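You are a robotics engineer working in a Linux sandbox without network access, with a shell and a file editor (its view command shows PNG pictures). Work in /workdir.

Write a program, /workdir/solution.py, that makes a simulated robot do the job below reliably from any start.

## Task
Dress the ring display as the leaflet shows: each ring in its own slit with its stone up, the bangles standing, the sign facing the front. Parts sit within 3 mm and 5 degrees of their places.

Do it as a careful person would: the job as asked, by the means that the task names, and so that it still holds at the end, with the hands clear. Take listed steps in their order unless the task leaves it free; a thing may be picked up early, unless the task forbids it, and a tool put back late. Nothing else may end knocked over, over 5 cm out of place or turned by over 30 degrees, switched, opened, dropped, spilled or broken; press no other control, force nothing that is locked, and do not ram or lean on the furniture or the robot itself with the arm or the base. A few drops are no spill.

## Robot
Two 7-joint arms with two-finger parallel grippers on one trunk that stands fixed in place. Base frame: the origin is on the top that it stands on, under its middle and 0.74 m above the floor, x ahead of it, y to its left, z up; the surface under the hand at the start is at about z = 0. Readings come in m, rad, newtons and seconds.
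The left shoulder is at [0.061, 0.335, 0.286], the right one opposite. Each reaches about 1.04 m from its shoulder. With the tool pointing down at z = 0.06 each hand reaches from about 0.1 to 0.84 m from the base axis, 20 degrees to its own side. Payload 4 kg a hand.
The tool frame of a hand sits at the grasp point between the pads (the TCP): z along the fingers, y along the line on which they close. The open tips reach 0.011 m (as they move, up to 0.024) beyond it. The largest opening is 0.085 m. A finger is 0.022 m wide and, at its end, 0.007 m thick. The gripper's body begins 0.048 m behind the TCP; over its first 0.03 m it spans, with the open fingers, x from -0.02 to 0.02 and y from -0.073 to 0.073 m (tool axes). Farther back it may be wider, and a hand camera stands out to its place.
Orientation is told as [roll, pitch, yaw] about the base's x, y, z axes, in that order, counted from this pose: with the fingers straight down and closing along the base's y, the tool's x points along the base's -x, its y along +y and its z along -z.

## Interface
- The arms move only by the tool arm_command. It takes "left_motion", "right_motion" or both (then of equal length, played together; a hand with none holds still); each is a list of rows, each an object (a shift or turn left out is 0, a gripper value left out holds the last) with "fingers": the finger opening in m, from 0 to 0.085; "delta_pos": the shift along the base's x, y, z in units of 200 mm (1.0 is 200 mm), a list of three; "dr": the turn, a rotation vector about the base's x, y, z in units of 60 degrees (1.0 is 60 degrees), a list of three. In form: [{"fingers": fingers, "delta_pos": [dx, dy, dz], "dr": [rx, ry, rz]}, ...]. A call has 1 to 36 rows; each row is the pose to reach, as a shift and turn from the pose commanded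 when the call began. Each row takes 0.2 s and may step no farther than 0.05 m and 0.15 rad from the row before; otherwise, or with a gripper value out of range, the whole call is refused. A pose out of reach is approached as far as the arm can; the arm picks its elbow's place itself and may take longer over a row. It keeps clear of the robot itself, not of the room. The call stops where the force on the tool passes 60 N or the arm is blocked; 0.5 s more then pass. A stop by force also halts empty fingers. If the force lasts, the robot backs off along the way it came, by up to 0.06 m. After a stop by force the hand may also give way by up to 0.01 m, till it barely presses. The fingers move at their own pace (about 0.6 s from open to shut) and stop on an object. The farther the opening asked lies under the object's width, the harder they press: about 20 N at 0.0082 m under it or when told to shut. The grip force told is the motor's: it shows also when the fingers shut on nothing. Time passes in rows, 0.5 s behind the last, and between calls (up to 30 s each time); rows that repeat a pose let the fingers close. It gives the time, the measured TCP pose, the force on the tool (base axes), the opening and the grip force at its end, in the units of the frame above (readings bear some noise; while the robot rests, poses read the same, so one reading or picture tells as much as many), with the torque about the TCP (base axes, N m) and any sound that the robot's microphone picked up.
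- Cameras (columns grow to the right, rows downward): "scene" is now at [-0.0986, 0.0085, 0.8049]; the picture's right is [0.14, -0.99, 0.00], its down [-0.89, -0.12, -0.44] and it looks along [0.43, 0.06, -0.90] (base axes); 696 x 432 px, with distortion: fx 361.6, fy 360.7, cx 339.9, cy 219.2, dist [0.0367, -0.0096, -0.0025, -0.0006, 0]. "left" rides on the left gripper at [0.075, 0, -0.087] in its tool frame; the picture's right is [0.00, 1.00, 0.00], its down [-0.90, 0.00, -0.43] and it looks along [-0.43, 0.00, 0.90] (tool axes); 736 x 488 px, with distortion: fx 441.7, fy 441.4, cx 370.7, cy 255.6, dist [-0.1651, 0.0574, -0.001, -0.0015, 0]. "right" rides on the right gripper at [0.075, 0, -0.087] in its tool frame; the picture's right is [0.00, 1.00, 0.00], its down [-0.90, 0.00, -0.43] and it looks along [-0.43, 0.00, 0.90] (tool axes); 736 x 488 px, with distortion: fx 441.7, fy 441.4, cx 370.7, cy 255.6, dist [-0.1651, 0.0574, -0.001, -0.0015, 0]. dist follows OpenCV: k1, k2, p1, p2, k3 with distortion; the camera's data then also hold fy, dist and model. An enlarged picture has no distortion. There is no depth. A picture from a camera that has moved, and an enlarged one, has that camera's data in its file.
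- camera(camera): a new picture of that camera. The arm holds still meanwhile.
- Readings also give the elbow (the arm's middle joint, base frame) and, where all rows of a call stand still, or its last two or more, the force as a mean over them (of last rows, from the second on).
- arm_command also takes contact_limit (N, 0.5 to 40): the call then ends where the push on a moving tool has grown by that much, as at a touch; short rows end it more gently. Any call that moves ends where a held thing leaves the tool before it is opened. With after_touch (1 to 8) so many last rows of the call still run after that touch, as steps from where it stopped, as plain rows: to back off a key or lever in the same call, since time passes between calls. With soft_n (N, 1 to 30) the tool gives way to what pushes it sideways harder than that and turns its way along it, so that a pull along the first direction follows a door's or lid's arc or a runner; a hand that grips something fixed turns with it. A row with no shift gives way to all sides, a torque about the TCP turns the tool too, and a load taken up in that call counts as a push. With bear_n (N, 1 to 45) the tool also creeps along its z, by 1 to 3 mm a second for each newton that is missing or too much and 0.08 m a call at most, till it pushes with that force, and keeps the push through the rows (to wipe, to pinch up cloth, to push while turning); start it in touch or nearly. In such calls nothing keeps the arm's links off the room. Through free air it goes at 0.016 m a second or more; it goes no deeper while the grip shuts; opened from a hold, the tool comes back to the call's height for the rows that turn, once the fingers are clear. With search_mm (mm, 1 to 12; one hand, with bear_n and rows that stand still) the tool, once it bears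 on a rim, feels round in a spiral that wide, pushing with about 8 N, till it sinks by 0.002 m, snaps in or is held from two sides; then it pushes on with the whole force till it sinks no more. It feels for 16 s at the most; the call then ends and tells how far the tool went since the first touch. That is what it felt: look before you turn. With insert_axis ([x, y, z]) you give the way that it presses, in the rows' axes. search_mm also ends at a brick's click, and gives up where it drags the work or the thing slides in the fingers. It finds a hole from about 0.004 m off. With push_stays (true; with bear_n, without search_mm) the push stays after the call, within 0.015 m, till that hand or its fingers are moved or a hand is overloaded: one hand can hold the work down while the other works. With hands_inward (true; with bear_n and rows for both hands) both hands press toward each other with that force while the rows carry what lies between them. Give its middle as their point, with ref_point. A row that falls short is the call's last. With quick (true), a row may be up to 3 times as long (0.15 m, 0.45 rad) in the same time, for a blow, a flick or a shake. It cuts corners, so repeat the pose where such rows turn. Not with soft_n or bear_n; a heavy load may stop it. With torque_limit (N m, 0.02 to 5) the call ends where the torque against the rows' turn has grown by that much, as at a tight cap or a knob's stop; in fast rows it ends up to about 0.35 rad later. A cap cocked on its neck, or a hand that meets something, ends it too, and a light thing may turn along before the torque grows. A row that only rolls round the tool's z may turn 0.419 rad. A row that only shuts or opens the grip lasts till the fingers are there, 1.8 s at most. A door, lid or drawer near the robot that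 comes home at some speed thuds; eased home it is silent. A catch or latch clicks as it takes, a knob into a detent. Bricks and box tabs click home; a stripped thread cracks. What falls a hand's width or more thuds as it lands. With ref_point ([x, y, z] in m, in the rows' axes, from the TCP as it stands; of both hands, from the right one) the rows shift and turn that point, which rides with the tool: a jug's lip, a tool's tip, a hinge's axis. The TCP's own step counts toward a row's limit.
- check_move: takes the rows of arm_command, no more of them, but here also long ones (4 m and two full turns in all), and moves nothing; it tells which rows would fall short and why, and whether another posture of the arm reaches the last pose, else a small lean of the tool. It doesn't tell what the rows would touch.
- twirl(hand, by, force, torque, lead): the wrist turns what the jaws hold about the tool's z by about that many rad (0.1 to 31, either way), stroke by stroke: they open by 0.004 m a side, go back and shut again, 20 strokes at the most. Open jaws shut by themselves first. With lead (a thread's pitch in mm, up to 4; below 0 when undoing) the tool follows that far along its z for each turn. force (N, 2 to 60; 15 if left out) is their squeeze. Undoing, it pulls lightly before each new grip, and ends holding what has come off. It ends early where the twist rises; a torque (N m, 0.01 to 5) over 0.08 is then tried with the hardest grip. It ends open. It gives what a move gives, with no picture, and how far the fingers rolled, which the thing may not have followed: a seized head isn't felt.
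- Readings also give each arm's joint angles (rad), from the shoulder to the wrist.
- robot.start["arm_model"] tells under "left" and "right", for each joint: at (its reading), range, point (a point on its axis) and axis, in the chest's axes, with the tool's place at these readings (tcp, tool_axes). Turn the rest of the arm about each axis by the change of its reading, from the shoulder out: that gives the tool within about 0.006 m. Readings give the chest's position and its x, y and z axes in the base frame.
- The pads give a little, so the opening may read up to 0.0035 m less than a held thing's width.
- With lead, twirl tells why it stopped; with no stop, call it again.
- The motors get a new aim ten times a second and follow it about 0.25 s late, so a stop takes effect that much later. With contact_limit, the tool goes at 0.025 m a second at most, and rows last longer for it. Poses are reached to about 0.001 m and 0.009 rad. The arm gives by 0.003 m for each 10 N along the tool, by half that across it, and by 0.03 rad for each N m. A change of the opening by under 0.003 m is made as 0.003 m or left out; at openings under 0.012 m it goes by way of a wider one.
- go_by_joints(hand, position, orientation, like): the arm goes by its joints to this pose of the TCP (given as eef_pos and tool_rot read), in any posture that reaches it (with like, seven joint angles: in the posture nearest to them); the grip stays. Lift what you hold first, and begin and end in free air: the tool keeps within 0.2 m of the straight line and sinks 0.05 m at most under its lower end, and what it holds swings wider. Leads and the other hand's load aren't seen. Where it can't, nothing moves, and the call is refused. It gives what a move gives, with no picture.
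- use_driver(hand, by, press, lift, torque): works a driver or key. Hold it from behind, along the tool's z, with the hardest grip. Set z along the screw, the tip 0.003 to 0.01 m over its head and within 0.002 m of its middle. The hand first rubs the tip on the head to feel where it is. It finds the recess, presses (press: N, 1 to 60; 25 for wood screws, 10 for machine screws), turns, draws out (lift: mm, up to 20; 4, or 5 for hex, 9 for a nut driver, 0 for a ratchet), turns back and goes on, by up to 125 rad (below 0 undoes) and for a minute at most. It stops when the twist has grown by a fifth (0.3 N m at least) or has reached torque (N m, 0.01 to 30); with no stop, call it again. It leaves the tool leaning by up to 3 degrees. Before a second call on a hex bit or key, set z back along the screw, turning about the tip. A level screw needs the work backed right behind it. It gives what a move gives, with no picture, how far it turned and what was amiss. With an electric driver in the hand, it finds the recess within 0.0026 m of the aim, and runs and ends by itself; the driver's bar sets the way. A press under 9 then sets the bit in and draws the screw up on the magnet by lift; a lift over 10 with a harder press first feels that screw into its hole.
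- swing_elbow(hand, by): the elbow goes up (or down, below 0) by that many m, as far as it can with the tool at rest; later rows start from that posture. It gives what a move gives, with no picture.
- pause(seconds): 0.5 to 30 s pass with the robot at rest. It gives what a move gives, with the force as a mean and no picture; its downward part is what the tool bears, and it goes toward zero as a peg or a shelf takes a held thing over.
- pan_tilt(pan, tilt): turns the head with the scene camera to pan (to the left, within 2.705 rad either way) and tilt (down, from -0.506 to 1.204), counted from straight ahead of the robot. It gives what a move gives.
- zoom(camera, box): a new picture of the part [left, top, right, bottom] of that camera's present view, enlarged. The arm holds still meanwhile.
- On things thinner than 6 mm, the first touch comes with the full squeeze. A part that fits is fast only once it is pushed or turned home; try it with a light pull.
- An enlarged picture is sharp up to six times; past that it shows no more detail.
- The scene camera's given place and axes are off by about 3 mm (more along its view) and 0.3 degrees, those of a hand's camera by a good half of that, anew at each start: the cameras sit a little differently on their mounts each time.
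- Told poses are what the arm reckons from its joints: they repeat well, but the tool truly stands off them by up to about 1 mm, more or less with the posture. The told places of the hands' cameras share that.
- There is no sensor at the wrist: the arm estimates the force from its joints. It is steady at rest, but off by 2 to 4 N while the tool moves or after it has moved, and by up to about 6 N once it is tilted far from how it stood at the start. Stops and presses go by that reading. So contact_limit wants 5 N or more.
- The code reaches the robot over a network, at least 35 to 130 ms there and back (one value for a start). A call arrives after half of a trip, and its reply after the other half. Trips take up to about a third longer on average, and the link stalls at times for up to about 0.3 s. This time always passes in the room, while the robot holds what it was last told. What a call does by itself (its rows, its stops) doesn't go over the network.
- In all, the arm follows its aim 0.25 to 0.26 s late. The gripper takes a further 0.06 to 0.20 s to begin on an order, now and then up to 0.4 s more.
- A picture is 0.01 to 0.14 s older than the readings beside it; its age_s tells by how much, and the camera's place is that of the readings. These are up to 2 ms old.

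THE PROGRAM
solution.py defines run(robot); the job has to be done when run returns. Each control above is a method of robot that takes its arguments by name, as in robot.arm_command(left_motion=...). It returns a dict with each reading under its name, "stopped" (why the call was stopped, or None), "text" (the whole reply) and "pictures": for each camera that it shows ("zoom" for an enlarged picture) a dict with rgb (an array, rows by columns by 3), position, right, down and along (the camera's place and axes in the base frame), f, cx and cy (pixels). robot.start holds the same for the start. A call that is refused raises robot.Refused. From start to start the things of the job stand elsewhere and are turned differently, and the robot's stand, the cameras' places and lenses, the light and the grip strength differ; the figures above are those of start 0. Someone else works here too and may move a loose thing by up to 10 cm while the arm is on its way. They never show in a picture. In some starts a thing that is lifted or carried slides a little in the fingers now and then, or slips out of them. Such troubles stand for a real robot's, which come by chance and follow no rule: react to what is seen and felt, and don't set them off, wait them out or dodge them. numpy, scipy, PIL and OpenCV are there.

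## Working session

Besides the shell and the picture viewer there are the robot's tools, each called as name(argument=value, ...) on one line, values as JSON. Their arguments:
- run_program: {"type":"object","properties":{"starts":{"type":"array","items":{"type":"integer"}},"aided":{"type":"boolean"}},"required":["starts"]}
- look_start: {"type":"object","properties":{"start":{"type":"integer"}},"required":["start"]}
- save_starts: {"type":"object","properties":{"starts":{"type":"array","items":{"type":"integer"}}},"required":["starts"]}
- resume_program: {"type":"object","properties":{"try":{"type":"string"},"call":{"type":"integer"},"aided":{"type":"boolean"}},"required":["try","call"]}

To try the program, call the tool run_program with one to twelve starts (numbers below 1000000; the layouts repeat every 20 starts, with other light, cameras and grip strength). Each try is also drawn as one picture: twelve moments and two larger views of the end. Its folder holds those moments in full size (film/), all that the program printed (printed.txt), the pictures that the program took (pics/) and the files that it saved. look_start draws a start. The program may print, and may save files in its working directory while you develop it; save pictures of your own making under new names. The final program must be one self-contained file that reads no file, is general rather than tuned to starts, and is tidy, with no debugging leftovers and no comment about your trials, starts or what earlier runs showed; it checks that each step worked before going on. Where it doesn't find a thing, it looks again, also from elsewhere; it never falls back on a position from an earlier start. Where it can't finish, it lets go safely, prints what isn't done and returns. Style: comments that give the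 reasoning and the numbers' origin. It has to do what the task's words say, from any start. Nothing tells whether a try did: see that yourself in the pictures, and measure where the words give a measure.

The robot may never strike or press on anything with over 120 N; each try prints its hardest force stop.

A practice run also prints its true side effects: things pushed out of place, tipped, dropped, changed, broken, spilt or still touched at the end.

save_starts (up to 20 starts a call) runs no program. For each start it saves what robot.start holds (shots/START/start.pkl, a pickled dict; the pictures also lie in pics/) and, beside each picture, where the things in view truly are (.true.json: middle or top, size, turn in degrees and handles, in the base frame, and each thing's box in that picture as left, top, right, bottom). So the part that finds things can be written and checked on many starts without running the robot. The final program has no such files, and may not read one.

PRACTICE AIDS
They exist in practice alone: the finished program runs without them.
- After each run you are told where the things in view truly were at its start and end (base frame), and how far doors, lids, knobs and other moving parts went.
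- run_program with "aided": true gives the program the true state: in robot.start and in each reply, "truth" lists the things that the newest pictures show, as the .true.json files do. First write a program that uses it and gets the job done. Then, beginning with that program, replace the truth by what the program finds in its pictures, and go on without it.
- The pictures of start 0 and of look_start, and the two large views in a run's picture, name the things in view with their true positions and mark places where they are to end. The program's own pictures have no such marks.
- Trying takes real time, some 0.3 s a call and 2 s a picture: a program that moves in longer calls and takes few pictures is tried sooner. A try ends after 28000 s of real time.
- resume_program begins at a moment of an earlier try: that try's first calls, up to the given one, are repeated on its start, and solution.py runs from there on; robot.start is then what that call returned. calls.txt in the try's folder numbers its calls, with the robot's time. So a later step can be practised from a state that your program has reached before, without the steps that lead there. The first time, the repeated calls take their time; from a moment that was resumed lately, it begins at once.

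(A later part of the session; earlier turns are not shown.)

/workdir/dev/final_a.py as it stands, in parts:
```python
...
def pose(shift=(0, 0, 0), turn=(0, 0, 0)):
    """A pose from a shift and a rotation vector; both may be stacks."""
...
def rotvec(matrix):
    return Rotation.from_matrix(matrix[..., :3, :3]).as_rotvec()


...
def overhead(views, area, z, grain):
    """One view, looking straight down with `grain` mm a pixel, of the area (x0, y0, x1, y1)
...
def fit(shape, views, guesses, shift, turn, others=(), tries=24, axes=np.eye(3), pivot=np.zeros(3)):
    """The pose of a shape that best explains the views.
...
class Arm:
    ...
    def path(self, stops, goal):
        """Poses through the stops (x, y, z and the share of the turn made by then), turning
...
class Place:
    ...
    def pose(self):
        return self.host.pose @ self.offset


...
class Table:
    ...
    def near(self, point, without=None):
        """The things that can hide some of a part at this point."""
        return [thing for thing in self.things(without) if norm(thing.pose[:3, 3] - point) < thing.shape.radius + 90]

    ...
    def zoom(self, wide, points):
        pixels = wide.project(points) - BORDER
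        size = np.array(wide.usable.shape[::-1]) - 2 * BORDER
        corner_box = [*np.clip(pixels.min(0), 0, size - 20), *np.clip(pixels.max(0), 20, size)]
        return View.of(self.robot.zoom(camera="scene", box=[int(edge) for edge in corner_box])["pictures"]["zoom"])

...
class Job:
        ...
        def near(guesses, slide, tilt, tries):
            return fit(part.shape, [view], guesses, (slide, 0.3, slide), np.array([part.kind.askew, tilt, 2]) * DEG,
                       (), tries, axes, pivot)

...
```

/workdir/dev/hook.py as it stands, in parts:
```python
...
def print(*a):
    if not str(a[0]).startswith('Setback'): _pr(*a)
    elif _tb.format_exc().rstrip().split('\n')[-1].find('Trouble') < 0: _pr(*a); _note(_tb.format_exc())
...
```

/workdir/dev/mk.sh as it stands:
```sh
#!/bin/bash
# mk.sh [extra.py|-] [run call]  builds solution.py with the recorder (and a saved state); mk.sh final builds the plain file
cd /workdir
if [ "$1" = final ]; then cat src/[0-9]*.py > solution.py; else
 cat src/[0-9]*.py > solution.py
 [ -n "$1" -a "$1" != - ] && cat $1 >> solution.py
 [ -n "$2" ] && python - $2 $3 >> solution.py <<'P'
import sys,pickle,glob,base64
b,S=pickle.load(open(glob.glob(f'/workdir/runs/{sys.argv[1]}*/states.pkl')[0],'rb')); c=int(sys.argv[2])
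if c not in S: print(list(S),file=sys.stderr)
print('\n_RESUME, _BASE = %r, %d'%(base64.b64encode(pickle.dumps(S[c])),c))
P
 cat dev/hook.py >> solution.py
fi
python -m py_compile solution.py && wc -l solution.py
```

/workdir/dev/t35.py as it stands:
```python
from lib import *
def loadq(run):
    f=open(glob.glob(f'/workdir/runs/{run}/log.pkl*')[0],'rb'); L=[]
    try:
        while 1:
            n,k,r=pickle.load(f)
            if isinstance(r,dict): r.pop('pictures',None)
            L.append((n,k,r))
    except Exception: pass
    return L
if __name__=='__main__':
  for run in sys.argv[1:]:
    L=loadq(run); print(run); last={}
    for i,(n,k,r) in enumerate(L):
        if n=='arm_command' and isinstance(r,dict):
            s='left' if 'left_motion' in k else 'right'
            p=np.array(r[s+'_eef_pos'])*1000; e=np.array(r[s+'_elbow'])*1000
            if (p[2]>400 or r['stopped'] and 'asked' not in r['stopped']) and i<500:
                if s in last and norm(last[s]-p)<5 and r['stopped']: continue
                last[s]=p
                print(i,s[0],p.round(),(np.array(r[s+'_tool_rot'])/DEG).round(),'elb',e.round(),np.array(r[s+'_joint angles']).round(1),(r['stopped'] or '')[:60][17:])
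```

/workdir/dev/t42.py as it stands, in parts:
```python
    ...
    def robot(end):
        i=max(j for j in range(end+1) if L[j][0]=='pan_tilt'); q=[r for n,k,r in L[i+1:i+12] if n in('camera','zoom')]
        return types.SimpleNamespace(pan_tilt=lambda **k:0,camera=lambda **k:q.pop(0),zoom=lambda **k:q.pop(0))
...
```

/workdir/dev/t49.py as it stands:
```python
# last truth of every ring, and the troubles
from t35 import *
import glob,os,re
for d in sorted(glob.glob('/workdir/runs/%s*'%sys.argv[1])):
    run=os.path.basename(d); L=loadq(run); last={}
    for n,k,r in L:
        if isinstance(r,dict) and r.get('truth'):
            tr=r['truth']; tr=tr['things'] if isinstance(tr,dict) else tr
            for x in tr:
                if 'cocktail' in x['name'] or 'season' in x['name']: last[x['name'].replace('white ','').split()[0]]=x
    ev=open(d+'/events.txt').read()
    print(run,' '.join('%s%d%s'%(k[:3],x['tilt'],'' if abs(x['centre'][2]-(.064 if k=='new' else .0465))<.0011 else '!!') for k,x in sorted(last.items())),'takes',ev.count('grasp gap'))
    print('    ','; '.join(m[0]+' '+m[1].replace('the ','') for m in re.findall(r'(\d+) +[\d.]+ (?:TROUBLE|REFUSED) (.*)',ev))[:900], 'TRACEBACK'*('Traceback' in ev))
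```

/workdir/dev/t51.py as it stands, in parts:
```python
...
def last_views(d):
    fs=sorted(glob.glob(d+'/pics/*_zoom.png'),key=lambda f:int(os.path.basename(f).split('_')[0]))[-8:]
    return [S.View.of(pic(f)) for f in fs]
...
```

View /workdir/v/a.png

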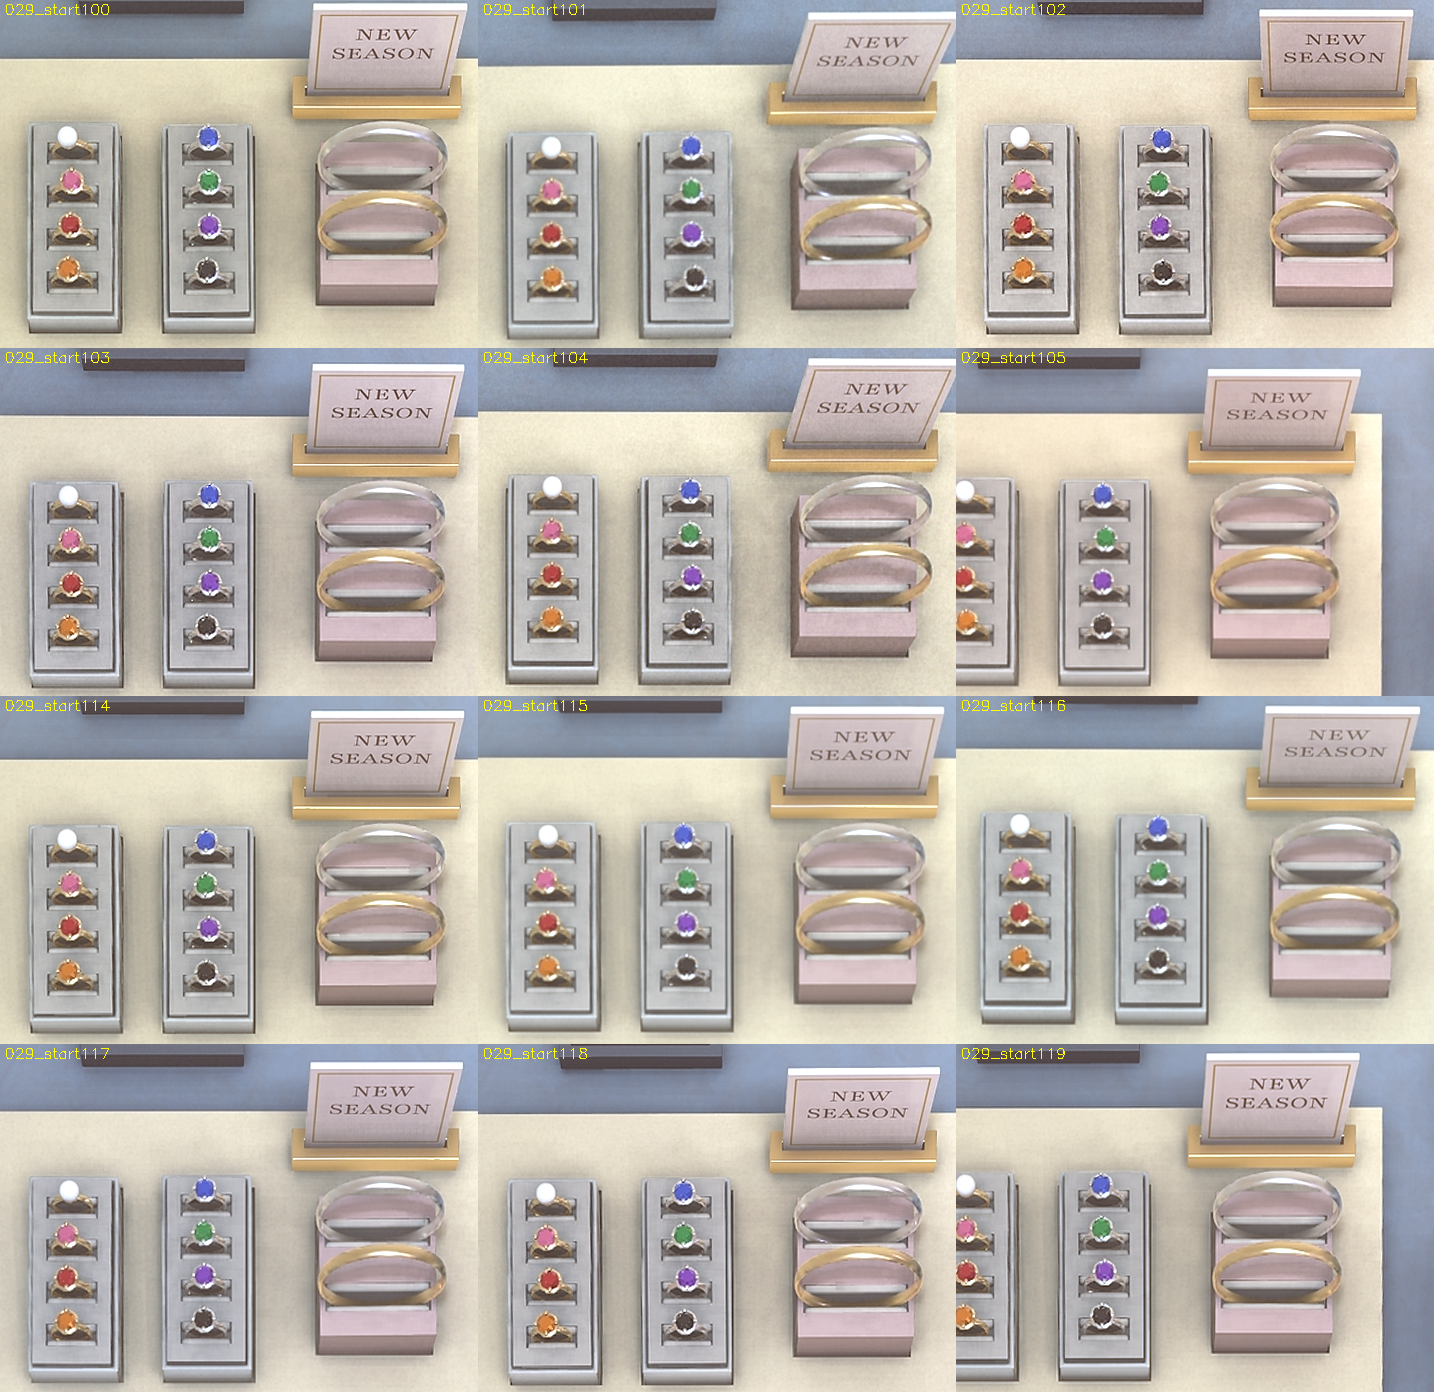

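```bash
cd /workdir; cat > dev/t52.py <<'E'
# measure every part in the last survey of each try: offset from its place (mm) / angle (deg)
from t51 import *
DEG=S.DEG
def measure(d):
    tiles=last_views(d)
    v=S.overhead(tiles,S.WORK_AREA,20,0.7)
    T=S.Table(None)
    best=None
    for y in (-100,0,50):
        T.stand.pose=S.pose((268,y,S.DECK_TOP))
        for p in T.parts: p.pose=p.place.pose
        f=S.fit(S.STAND,[v],T.stand.pose,7,DEG,T.parts,60)
        if best is None or f.score>best.score: best=f
    T.stand.pose=best.pose
    for p in T.parts: p.pose=p.place.pose
    x,y=best.pose[:2,3]
    o=S.overhead(tiles,(x-80,y-130,x+110,y+130),35,0.45)
    f=S.fit(S.STAND,[o],T.stand.pose,0.7,0.2*DEG,T.parts,20); T.stand.pose=f.pose
    for p in T.parts: p.pose=p.place.pose
    ideal={p:p.pose for p in T.parts}
    out=[]
    for p in T.parts:
        k=p.kind; seat=p.place.pose
        play=np.array(k.play,float)
        if p.sort=='ring': play[:2]=0.5
        f=S.fit(p.shape,[o],seat,play[:3],play[3:]*DEG,T.near(seat[:3,3],p),60,seat[:3,:3])
        p.pose=f.pose
        r=S.rotvec(S.inv(ideal[p])@f.pose)/DEG
        if p.sort=='bangle': r[0]=0
        out.append((p.name,S.norm((f.pose-ideal[p])[:3,3]),S.norm(r),f.quality,r))
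    return out
if __name__=='__main__':
    from multiprocessing import Pool
    ds=sorted(glob.glob('/workdir/runs/%s*'%sys.argv[1]))
    for d,out in zip(ds,Pool(4).map(measure,ds)):
        print(os.path.basename(d),'max mm %.1f'%max(o[1] for o in out),'| deg:',' '.join('%s%.1f'%(o[0][:3],o[2]) for o in out),'| minq %.2f'%min(o[3] for o in out))
E
cd dev; time python t52.py 029; python t52.py 028; python t49.py 028 | grep -v '^    '
```

```text
029_start100 max mm 1.0 | deg: fra0.1 fra0.5 pad0.3 pad0.5 ora1.2 red1.1 pin4.0 pea3.9 bla2.5 pur2.1 gre2.4 blu2.1 blo0.3 gol0.8 sil0.7 sig1.9 | minq 0.45
029_start101 max mm 2.1 | deg: fra0.2 fra0.1 pad0.1 pad0.2 ora2.7 red4.1 pin2.5 pea2.4 bla2.8 pur1.9 gre2.6 blu1.9 blo0.1 gol1.8 sil0.7 sig0.7 | minq 0.36
029_start102 max mm 1.1 | deg: fra0.2 fra0.2 pad0.2 pad0.4 ora1.8 red1.0 pin2.6 pea1.8 bla2.5 pur1.8 gre4.8 blu2.7 blo0.1 gol0.4 sil0.9 sig0.6 | minq 0.33
029_start103 max mm 1.3 | deg: fra0.4 fra0.1 pad0.1 pad0.2 ora3.9 red3.1 pin2.0 pea1.4 bla2.5 pur3.3 gre3.0 blu2.9 blo0.1 gol1.7 sil1.1 sig1.8 | minq 0.39
029_start104 max mm 1.5 | deg: fra0.1 fra0.1 pad0.1 pad0.1 ora3.7 red3.2 pin4.6 pea2.6 bla1.7 pur1.1 gre3.0 blu2.3 blo0.0 gol0.7 sil0.6 sig1.2 | minq 0.35
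029_start105 max mm 1.8 | deg: fra0.2 fra0.1 pad0.6 pad0.1 ora2.2 red3.5 pin2.1 pea2.6 bla1.8 pur2.0 gre4.0 blu3.3 blo0.1 gol1.4 sil0.9 sig1.6 | minq 0.36
029_start114 max mm 1.5 | deg: fra0.2 fra0.1 pad0.1 pad0.1 ora1.8 red1.1 pin2.1 pea2.2 bla2.4 pur1.9 gre3.9 blu3.3 blo0.2 gol1.5 sil1.1 sig0.3 | minq 0.37
029_start115 max mm 0.5 | deg: fra0.0 fra0.1 pad0.3 pad0.2 ora1.9 red2.7 pin2.0 pea2.9 bla2.6 pur2.5 gre3.5 blu3.3 blo0.1 gol1.4 sil0.8 sig0.6 | minq 0.34
029_start116 max mm 1.6 | deg: fra0.1 fra0.1 pad0.2 pad0.2 ora2.9 red4.1 pin2.4 pea2.1 bla2.5 pur3.1 gre1.5 blu2.8 blo0.1 gol1.9 sil0.9 sig2.3 | minq 0.35
029_start117 max mm 1.6 | deg: fra0.4 fra0.0 pad0.5 pad0.1 ora3.6 red3.9 pin4.1 pea0.9 bla3.0 pur2.4 gre3.2 blu2.4 blo0.5 gol1.5 sil0.9 sig0.4 | minq 0.37
029_start118 max mm 1.0 | deg: fra0.1 fra0.1 pad0.0 pad0.3 ora4.5 red2.5 pin5.3 pea3.0 bla1.8 pur1.5 gre3.8 blu3.4 blo0.3 gol1.0 sil0.7 sig0.5 | minq 0.44
029_start119 max mm 1.1 | deg: fra0.1 fra0.1 pad0.1 pad0.1 ora1.8 red2.3 pin0.7 pea0.9 bla2.8 pur1.5 gre4.0 blu5.0 blo0.1 gol1.4 sil0.8 sig1.8 | minq 0.35
028_start68 max mm 1.1 | deg: fra0.0 fra0.4 pad0.3 pad0.3 ora2.0 red3.4 pin4.0 pea1.7 bla3.5 pur2.1 gre2.8 blu3.6 blo0.3 gol1.3 sil0.8 sig2.7 | minq 0.35
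028_start69 max mm 2.0 | deg: fra0.0 fra0.0 pad0.1 pad0.2 ora17.2 red18.9 pin2.1 pea3.2 bla10.0 pur14.7 gre5.3 blu4.5 blo0.4 gol1.5 sil2.4 sig3.5 | minq 0.02
028_start70 max mm 1.2 | deg: fra0.2 fra0.3 pad0.2 pad0.2 ora3.4 red2.6 pin1.6 pea2.6 bla2.4 pur4.2 gre2.9 blu2.1 blo0.2 gol1.0 sil0.9 sig0.6 | minq 0.36
028_start71 max mm 1.5 | deg: fra0.2 fra0.1 pad0.1 pad0.1 ora1.4 red2.8 pin2.6 pea1.7 bla1.5 pur2.5 gre4.6 blu1.4 blo0.6 gol1.0 sil0.7 sig0.6 | minq 0.37
028_start72 max mm 2.0 | deg: fra0.1 fra0.7 pad0.1 pad0.3 ora1.6 red3.7 pin1.8 pea4.3 bla21.5 pur11.6 gre6.3 blu6.9 blo0.3 gol0.5 sil1.2 sig1.6 | minq 0.00
028_start73 max mm 1.7 | deg: fra0.3 fra0.1 pad0.1 pad0.6 ora3.0 red4.1 pin1.4 pea2.7 bla1.7 pur2.5 gre4.4 blu2.0 blo0.5 gol1.2 sil0.8 sig0.1 | minq 0.39
028_start74 max mm 1.7 | deg: fra0.3 fra0.2 pad0.3 pad0.4 ora2.3 red3.7 pin3.6 pea1.3 bla2.7 pur2.6 gre4.3 blu2.1 blo0.3 gol0.3 sil0.6 sig2.4 | minq 0.31
028_start80 max mm 0.8 | deg: fra0.3 fra0.2 pad0.3 pad0.3 ora2.6 red2.1 pin3.9 pea4.0 bla2.4 pur3.3 gre3.0 blu3.1 blo0.5 gol1.2 sil0.7 sig1.4 | minq 0.38
028_start81 max mm 1.4 | deg: fra0.0 fra0.0 pad0.1 pad0.2 ora2.5 red2.3 pin4.1 pea3.1 bla1.3 pur1.2 gre1.5 blu1.4 blo0.4 gol1.2 sil0.9 sig0.6 | minq 0.41
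028_start82 max mm 1.7 | deg: fra0.1 fra0.1 pad0.2 pad0.1 ora4.3 red4.3 pin2.9 pea1.0 bla2.9 pur3.5 gre1.6 blu3.1 blo0.0 gol0.3 sil0.5 sig0.3 | minq 0.43
028_start83 max mm 1.5 | deg: fra0.1 fra0.2 pad0.1 pad0.2 ora2.5 red3.0 pin0.7 pea1.3 bla1.3 pur1.9 gre2.2 blu2.6 blo0.1 gol0.9 sil0.4 sig1.8 | minq 0.38
028_start84 max mm 1.0 | deg: fra0.4 fra0.1 pad0.3 pad0.1 ora1.8 red2.5 pin3.0 pea2.9 bla0.4 pur3.5 gre2.7 blu3.7 blo0.2 gol0.7 sil0.8 sig0.3 | minq 0.38
028_start68 bla3 blu3 gre2 new2 ora2 pea1 pin3 pur2 red3 takes 22
028_start69 bla2 blu2 gre2 new0 ora4 pea3 pin1 pur1 red3 takes 19
028_start70 bla2 blu2 gre3 new0 ora4 pea3 pin1 pur3 red2 takes 17
028_start71 bla1 blu1 gre3 new0 ora2 pea1 pin2 pur3 red2 takes 20
028_start72 bla1 blu2 gre1 new1 ora3 pea4 pin3 pur4 red3 takes 17
028_start73 bla2 blu2 gre4 new0 ora3 pea2 pin1 pur3 red4 takes 20
028_start74 bla3 blu2 gre4 new2 ora2 pea1 pin4 pur3 red3 takes 21
028_start80 bla2 blu3 gre3 new1 ora2 pea4 pin3 pur3 red1 takes 17
028_start81 bla1 blu0 gre0 new0 ora2 pea2 pin4 pur1 red2 takes 21
028_start82 bla2 blu2 gre1 new0 ora3 pea1 pin2 pur4 red2 takes 18
028_start83 bla1 blu2 gre2 new2 ora2 pea1 pin1 pur2 red2 takes 18
028_start84 bla0 blu4 gre3 new0 ora1 pea3 pin3 pur3 red3 takes 20
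real	1m13.419s
user	2m15.641s
sys	0m1.103s
```

```bash
cd /workdir; for r in 028_start69 028_start72 028_start70; do ls runs/$r/pics/*.png | wc -l; ls runs/$r/pics/*.png | sort -V | tail -1;  tail -1 runs/$r/calls.txt; done; for r in 118 119 102 104; do tail -1 runs/029_start$r/calls.txt; ls runs/029_start$r/pics/*.png | sort -V | tail -1; done
cd dev; python - <<'E'
from t35 import *
L=loadq('028_start70')
for n,k,r in L[::-1]:
    if isinstance(r,dict) and r.get('truth'):
        tr=r['truth']; tr=tr['things'] if isinstance(tr,dict) else tr
        c=[x for x in tr if 'cocktail' in x['name']]
        if c: print(n,k,len(c),c[0]); break
E
cd ..; cat > solution.py <<'E'
def run(robot):
    seen = {}
    for box in ([260, 130, 440, 250], [290, 150, 400, 225], [330, 150, 460, 230]):
        tr = robot.zoom(camera="scene", box=box)["truth"]
        for x in (tr["things"] if isinstance(tr, dict) else tr):
            seen[x["name"], round(x["centre"][1], 2)] = x
    print("; ".join("%s %s" % (k[0].replace(" cocktail ring", ""), x.get("tilt")) for k, x in seen.items()))
E
```

```text
120
runs/028_start69/pics/649_zoom.png
598 764.0 s zoom
109
runs/028_start72/pics/590_zoom.png
542 697.8 s zoom
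118
runs/028_start70/pics/606_zoom.png
556 696.9 s zoom
540 665.5 s zoom
runs/029_start118/pics/588_zoom.png
546 651.5 s zoom
runs/029_start119/pics/592_zoom.png
530 666.8 s zoom
runs/029_start102/pics/578_zoom.png
611 812.3 s zoom
runs/029_start104/pics/660_zoom.png
zoom {'camera': 'scene', 'box': [144, 116, 262, 191]} 6 {'name': 'red cocktail ring', 'centre': [0.244, 0.083, 0.046], 'size': [0.021, 0.012, 0.027], 'yaw': 91.0, 'tilt': 2, 'foot_top_z': [0.032, 0.06]}
```

resume_program(try="runs/029_start118", call=540, aided=true)

```text
start 118: the program ran to its end; ended at 666 s after 3 calls; force stops 0; side effects: none; picture: runs/030_start118/film.png
truly, at the start (base frame, m): empty ring frame middle [0.23, 0.19, 0.019], turned -90.0 degrees; slotted ring pad middle [0.422, -0.079, 0.015], turned -174.0 degrees; empty ring frame middle [0.208, 0.301, 0.019], turned -170.0 degrees; slotted ring pad middle [0.323, 0.318, 0.018], turned 125.0 degrees; white pearl cocktail ring middle [0.219, -0.25, 0.03], turned -90.0 degrees; pink cocktail ring middle [0.191, -0.185, 0.029], turned -90.0 degrees; red cocktail ring middle [0.275, -0.25, 0.029], turned -90.0 degrees; orange cocktail ring middle [0.247, -0.185, 0.029], turned -90.0 degrees; blue cocktail ring middle [0.191, -0.25, 0.029], turned -90.0 degrees; green cocktail ring middle [0.275, -0.185, 0.029], turned -90.0 degrees; purple cocktail ring middle [0.247, -0.25, 0.029], turned -90.0 degrees; black cocktail ring middle [0.219, -0.185, 0.029], turned -90.0 degrees; slotted bangle block middle [0.386, -0.311, 0.022], turned 159.0 degrees; round gold display bangle middle [0.369, -0.205, 0.045], turned -90.0 degrees; round silver display bangle middle [0.331, -0.205, 0.045], turned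 -90.0 degrees; new season sign middle [0.385, 0.04, 0.047], turned -90.0 degrees
truly, at the end (base frame, m): empty ring frame middle [0.254, 0.083, 0.03], turned -90.0 degrees; slotted ring pad middle [0.254, 0.016, 0.033], turned 90.0 degrees; empty ring frame middle [0.254, 0.016, 0.03], turned 90.0 degrees; slotted ring pad middle [0.253, 0.083, 0.033], turned 90.0 degrees; white pearl cocktail ring middle [0.285, 0.084, 0.047], turned 90.0 degrees; pink cocktail ring middle [0.264, 0.084, 0.046], turned 92.0 degrees; red cocktail ring middle [0.243, 0.083, 0.046], turned 91.0 degrees; orange cocktail ring middle [0.222, 0.084, 0.046], turned -90.0 degrees; blue cocktail ring middle [0.286, 0.016, 0.046], turned 90.0 degrees; green cocktail ring middle [0.265, 0.016, 0.046], turned 90.0 degrees; purple cocktail ring middle [0.244, 0.016, 0.046], turned 90.0 degrees; black cocktail ring middle [0.223, 0.016, 0.046], turned -89.0 degrees; slotted bangle block middle [0.255, -0.068, 0.033], turned 90.0 degrees; round gold display bangle middle [0.239, -0.068, 0.064], turned -90.0 degrees; round silver display bangle middle [0.271, -0.068, 0.064], turned -90.0 degrees; new season sign middle [0.32, -0.067, 0.064], turned -90.0 degrees
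empty ring frame 0; slotted ring pad 0; empty ring frame 0; slotted ring pad 0; white pearl 2; pink 3; red 3; orange 4; blue 3; green 4; purple 1; black 2; slotted bangle block 0; round gold display bangle 1; round silver display bangle 1; new season sign 1
```

resume_program(try="runs/029_start119", call=546, aided=true)

```text
start 119: the program ran to its end; ended at 652 s after 3 calls; force stops 0; side effects: none; picture: runs/031_start119/film.png
truly, at the start (base frame, m): empty ring frame middle [0.23, 0.19, 0.019], turned -90.0 degrees; slotted ring pad middle [0.348, 0.19, 0.018], turned -90.0 degrees; empty ring frame middle [0.197, 0.317, 0.019], turned 32.0 degrees; slotted ring pad middle [0.448, 0.274, 0.014], turned 133.0 degrees; pink cocktail ring middle [0.191, -0.185, 0.029], turned -90.0 degrees; blue cocktail ring middle [0.191, -0.25, 0.029], turned -90.0 degrees; green cocktail ring middle [0.275, -0.185, 0.029], turned -90.0 degrees; purple cocktail ring middle [0.247, -0.25, 0.029], turned -90.0 degrees; black cocktail ring middle [0.219, -0.185, 0.029], turned -90.0 degrees; slotted bangle block middle [0.368, -0.295, 0.022], turned -87.0 degrees; round gold display bangle middle [0.369, -0.205, 0.045], turned -90.0 degrees; round silver display bangle middle [0.331, -0.205, 0.045], turned -90.0 degrees; new season sign middle [0.385, 0.04, 0.048], turned -90.0 degrees; ring display leaflet middle [0.566, -0.008, 0.133], turned -96.0 degrees; display deck middle [0.268, 0.0, 0.023], turned -90.0 degrees; ring display board middle [0.288, 0.0, 0.014], turned -90.0 degrees
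truly, at the end (base frame, m): empty ring frame middle [0.254, 0.084, 0.03], turned -90.0 degrees; slotted ring pad middle [0.255, 0.016, 0.033], turned -90.0 degrees; empty ring frame middle [0.254, 0.016, 0.03], turned -90.0 degrees; slotted ring pad middle [0.255, 0.083, 0.033], turned 90.0 degrees; orange cocktail ring middle [0.223, 0.084, 0.046], turned -90.0 degrees; blue cocktail ring middle [0.287, 0.016, 0.046], turned 90.0 degrees; green cocktail ring middle [0.265, 0.016, 0.046], turned 90.0 degrees; purple cocktail ring middle [0.244, 0.016, 0.046], turned 90.0 degrees; black cocktail ring middle [0.223, 0.016, 0.046], turned -90.0 degrees; slotted bangle block middle [0.254, -0.068, 0.033], turned -90.0 degrees; round gold display bangle middle [0.238, -0.068, 0.064], turned -90.0 degrees; round silver display bangle middle [0.271, -0.068, 0.064], turned -90.0 degrees; new season sign middle [0.321, -0.067, 0.064], turned -90.0 degrees
empty ring frame 0; slotted ring pad 0; empty ring frame 0; slotted ring pad 0; white pearl 0; pink 1; red 2; orange 2; blue 4; green 3; purple 2; black 2; slotted bangle block 0; round gold display bangle 1; round silver display bangle 0; new season sign 1
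```

```bash
cd /workdir/dev; python - <<'E'
from t35 import *
for run in ('028_start69','028_start72'):
    L=loadq(run)
    for n,k,r in L[::-1]:
        if isinstance(r,dict) and r.get('truth'):
            tr=r['truth']; tr=tr['things'] if isinstance(tr,dict) else tr
            c=[x for x in tr if 'block' in x['name']]
            if c: print(run,c[0]['centre']); break
E
```

```text
028_start69 [0.204, -0.169, 0.033]
028_start72 [0.255, -0.118, 0.033]
```

resume_program(try="runs/029_start102", call=530, aided=true)

```text
start 102: the program ran to its end; ended at 667 s after 3 calls; force stops 0; side effects: none; picture: runs/032_start102/film.png
truly, at the start (base frame, m): empty ring frame middle [0.171, 0.25, 0.019], turned -66.0 degrees; slotted ring pad middle [0.397, 0.235, 0.018], turned 26.0 degrees; empty ring frame middle [0.23, 0.325, 0.019], turned -90.0 degrees; slotted ring pad middle [0.308, 0.406, 0.017], turned -76.0 degrees; pink cocktail ring middle [0.191, -0.135, 0.029], turned -90.0 degrees; red cocktail ring middle [0.275, -0.2, 0.029], turned -90.0 degrees; orange cocktail ring middle [0.247, -0.135, 0.029], turned -90.0 degrees; blue cocktail ring middle [0.191, -0.2, 0.029], turned -90.0 degrees; green cocktail ring middle [0.275, -0.135, 0.029], turned -90.0 degrees; purple cocktail ring middle [0.247, -0.2, 0.029], turned -90.0 degrees; black cocktail ring middle [0.219, -0.135, 0.029], turned -90.0 degrees; slotted bangle block middle [0.42, -0.264, 0.02], turned 101.0 degrees; round gold display bangle middle [0.369, -0.155, 0.045], turned -90.0 degrees; round silver display bangle middle [0.331, -0.155, 0.045], turned -90.0 degrees; new season sign middle [0.385, 0.09, 0.047], turned -90.0 degrees; ring display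 leaflet middle [0.575, 0.101, 0.133], turned -89.0 degrees
truly, at the end (base frame, m): empty ring frame middle [0.254, 0.133, 0.03], turned -90.0 degrees; slotted ring pad middle [0.255, 0.132, 0.033], turned -90.0 degrees; empty ring frame middle [0.254, 0.065, 0.03], turned -90.0 degrees; slotted ring pad middle [0.254, 0.065, 0.033], turned -90.0 degrees; pink cocktail ring middle [0.265, 0.132, 0.046], turned 90.0 degrees; orange cocktail ring middle [0.223, 0.132, 0.046], turned 90.0 degrees; blue cocktail ring middle [0.286, 0.065, 0.046], turned 90.0 degrees; green cocktail ring middle [0.264, 0.066, 0.046], turned 91.0 degrees; purple cocktail ring middle [0.243, 0.066, 0.046], turned 90.0 degrees; black cocktail ring middle [0.222, 0.065, 0.046], turned -90.0 degrees; slotted bangle block middle [0.254, -0.019, 0.033], turned 90.0 degrees; round gold display bangle middle [0.238, -0.018, 0.064], turned -90.0 degrees; round silver display bangle middle [0.271, -0.019, 0.064], turned -90.0 degrees; new season sign middle [0.32, -0.019, 0.064], turned -90.0 degrees
empty ring frame 0; slotted ring pad 0; empty ring frame 0; slotted ring pad 0; white pearl 3; pink 2; red 1; orange 1; blue 3; green 4; purple 1; black 3; slotted bangle block 0; round gold display bangle 1; round silver display bangle 1; new season sign 0
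```

resume_program(try="runs/029_start104", call=611, aided=true)

```text
start 104: the program ran to its end; ended at 812 s after 3 calls; force stops 0; side effects: none; picture: runs/033_start104/film.png
truly, at the start (base frame, m): empty ring frame middle [0.23, 0.09, 0.019], turned -90.0 degrees; slotted ring pad middle [0.382, 0.096, 0.018], turned -15.0 degrees; empty ring frame middle [0.182, 0.211, 0.019], turned 42.0 degrees; slotted ring pad middle [0.339, 0.245, 0.018], turned 30.0 degrees; white pearl cocktail ring middle [0.219, -0.35, 0.03], turned -90.0 degrees; pink cocktail ring middle [0.154, -0.301, 0.004], turned 165.0 degrees; red cocktail ring middle [0.275, -0.35, 0.029], turned -90.0 degrees; orange cocktail ring middle [0.247, -0.285, 0.029], turned -90.0 degrees; blue cocktail ring middle [0.191, -0.35, 0.029], turned -90.0 degrees; green cocktail ring middle [0.275, -0.285, 0.029], turned -90.0 degrees; purple cocktail ring middle [0.247, -0.35, 0.029], turned -90.0 degrees; black cocktail ring middle [0.219, -0.285, 0.029], turned -90.0 degrees; slotted bangle block middle [0.35, -0.41, 0.022], turned -90.0 degrees; round gold display bangle middle [0.369, -0.305, 0.045], turned -90.0 degrees; round silver display bangle middle [0.331, -0.305, 0.045], turned -90.0 degrees; new season sign middle [0.385, -0.06, 0.047], turned -90.0 degrees
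truly, at the end (base frame, m): empty ring frame middle [0.254, -0.084, 0.03], turned -90.0 degrees; slotted ring pad middle [0.254, -0.084, 0.033], turned -90.0 degrees; empty ring frame middle [0.255, -0.017, 0.03], turned -90.0 degrees; slotted ring pad middle [0.255, -0.017, 0.033], turned -90.0 degrees; white pearl cocktail ring middle [0.287, -0.017, 0.047], turned 90.0 degrees; pink cocktail ring middle [0.266, -0.017, 0.046], turned -90.0 degrees; red cocktail ring middle [0.245, -0.017, 0.046], turned 90.0 degrees; orange cocktail ring middle [0.223, -0.017, 0.046], turned 91.0 degrees; blue cocktail ring middle [0.286, -0.084, 0.046], turned 90.0 degrees; green cocktail ring middle [0.265, -0.084, 0.046], turned 90.0 degrees; purple cocktail ring middle [0.244, -0.085, 0.046], turned 90.0 degrees; black cocktail ring middle [0.222, -0.085, 0.046], turned 90.0 degrees; slotted bangle block middle [0.255, -0.168, 0.033], turned -90.0 degrees; round gold display bangle middle [0.239, -0.167, 0.064], turned -90.0 degrees; round silver display bangle middle [0.271, -0.167, 0.064], turned -90.0 degrees; new season sign middle [0.321, -0.168, 0.064], turned -90.0 degrees
empty ring frame 0; slotted ring pad 0; empty ring frame 0; slotted ring pad 0; white pearl 2; pink 4; red 3; orange 3; blue 2; green 3; purple 1; black 1; slotted bangle block 0; round gold display bangle 1; round silver display bangle 1; new season sign 1
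```

```bash
cd /workdir; cp solution.py dev/probe_tilts.py; dev/mk.sh final; cmp solution.py runs/029_start100/solution.py && echo same
```

```text
1987 solution.py
same
```

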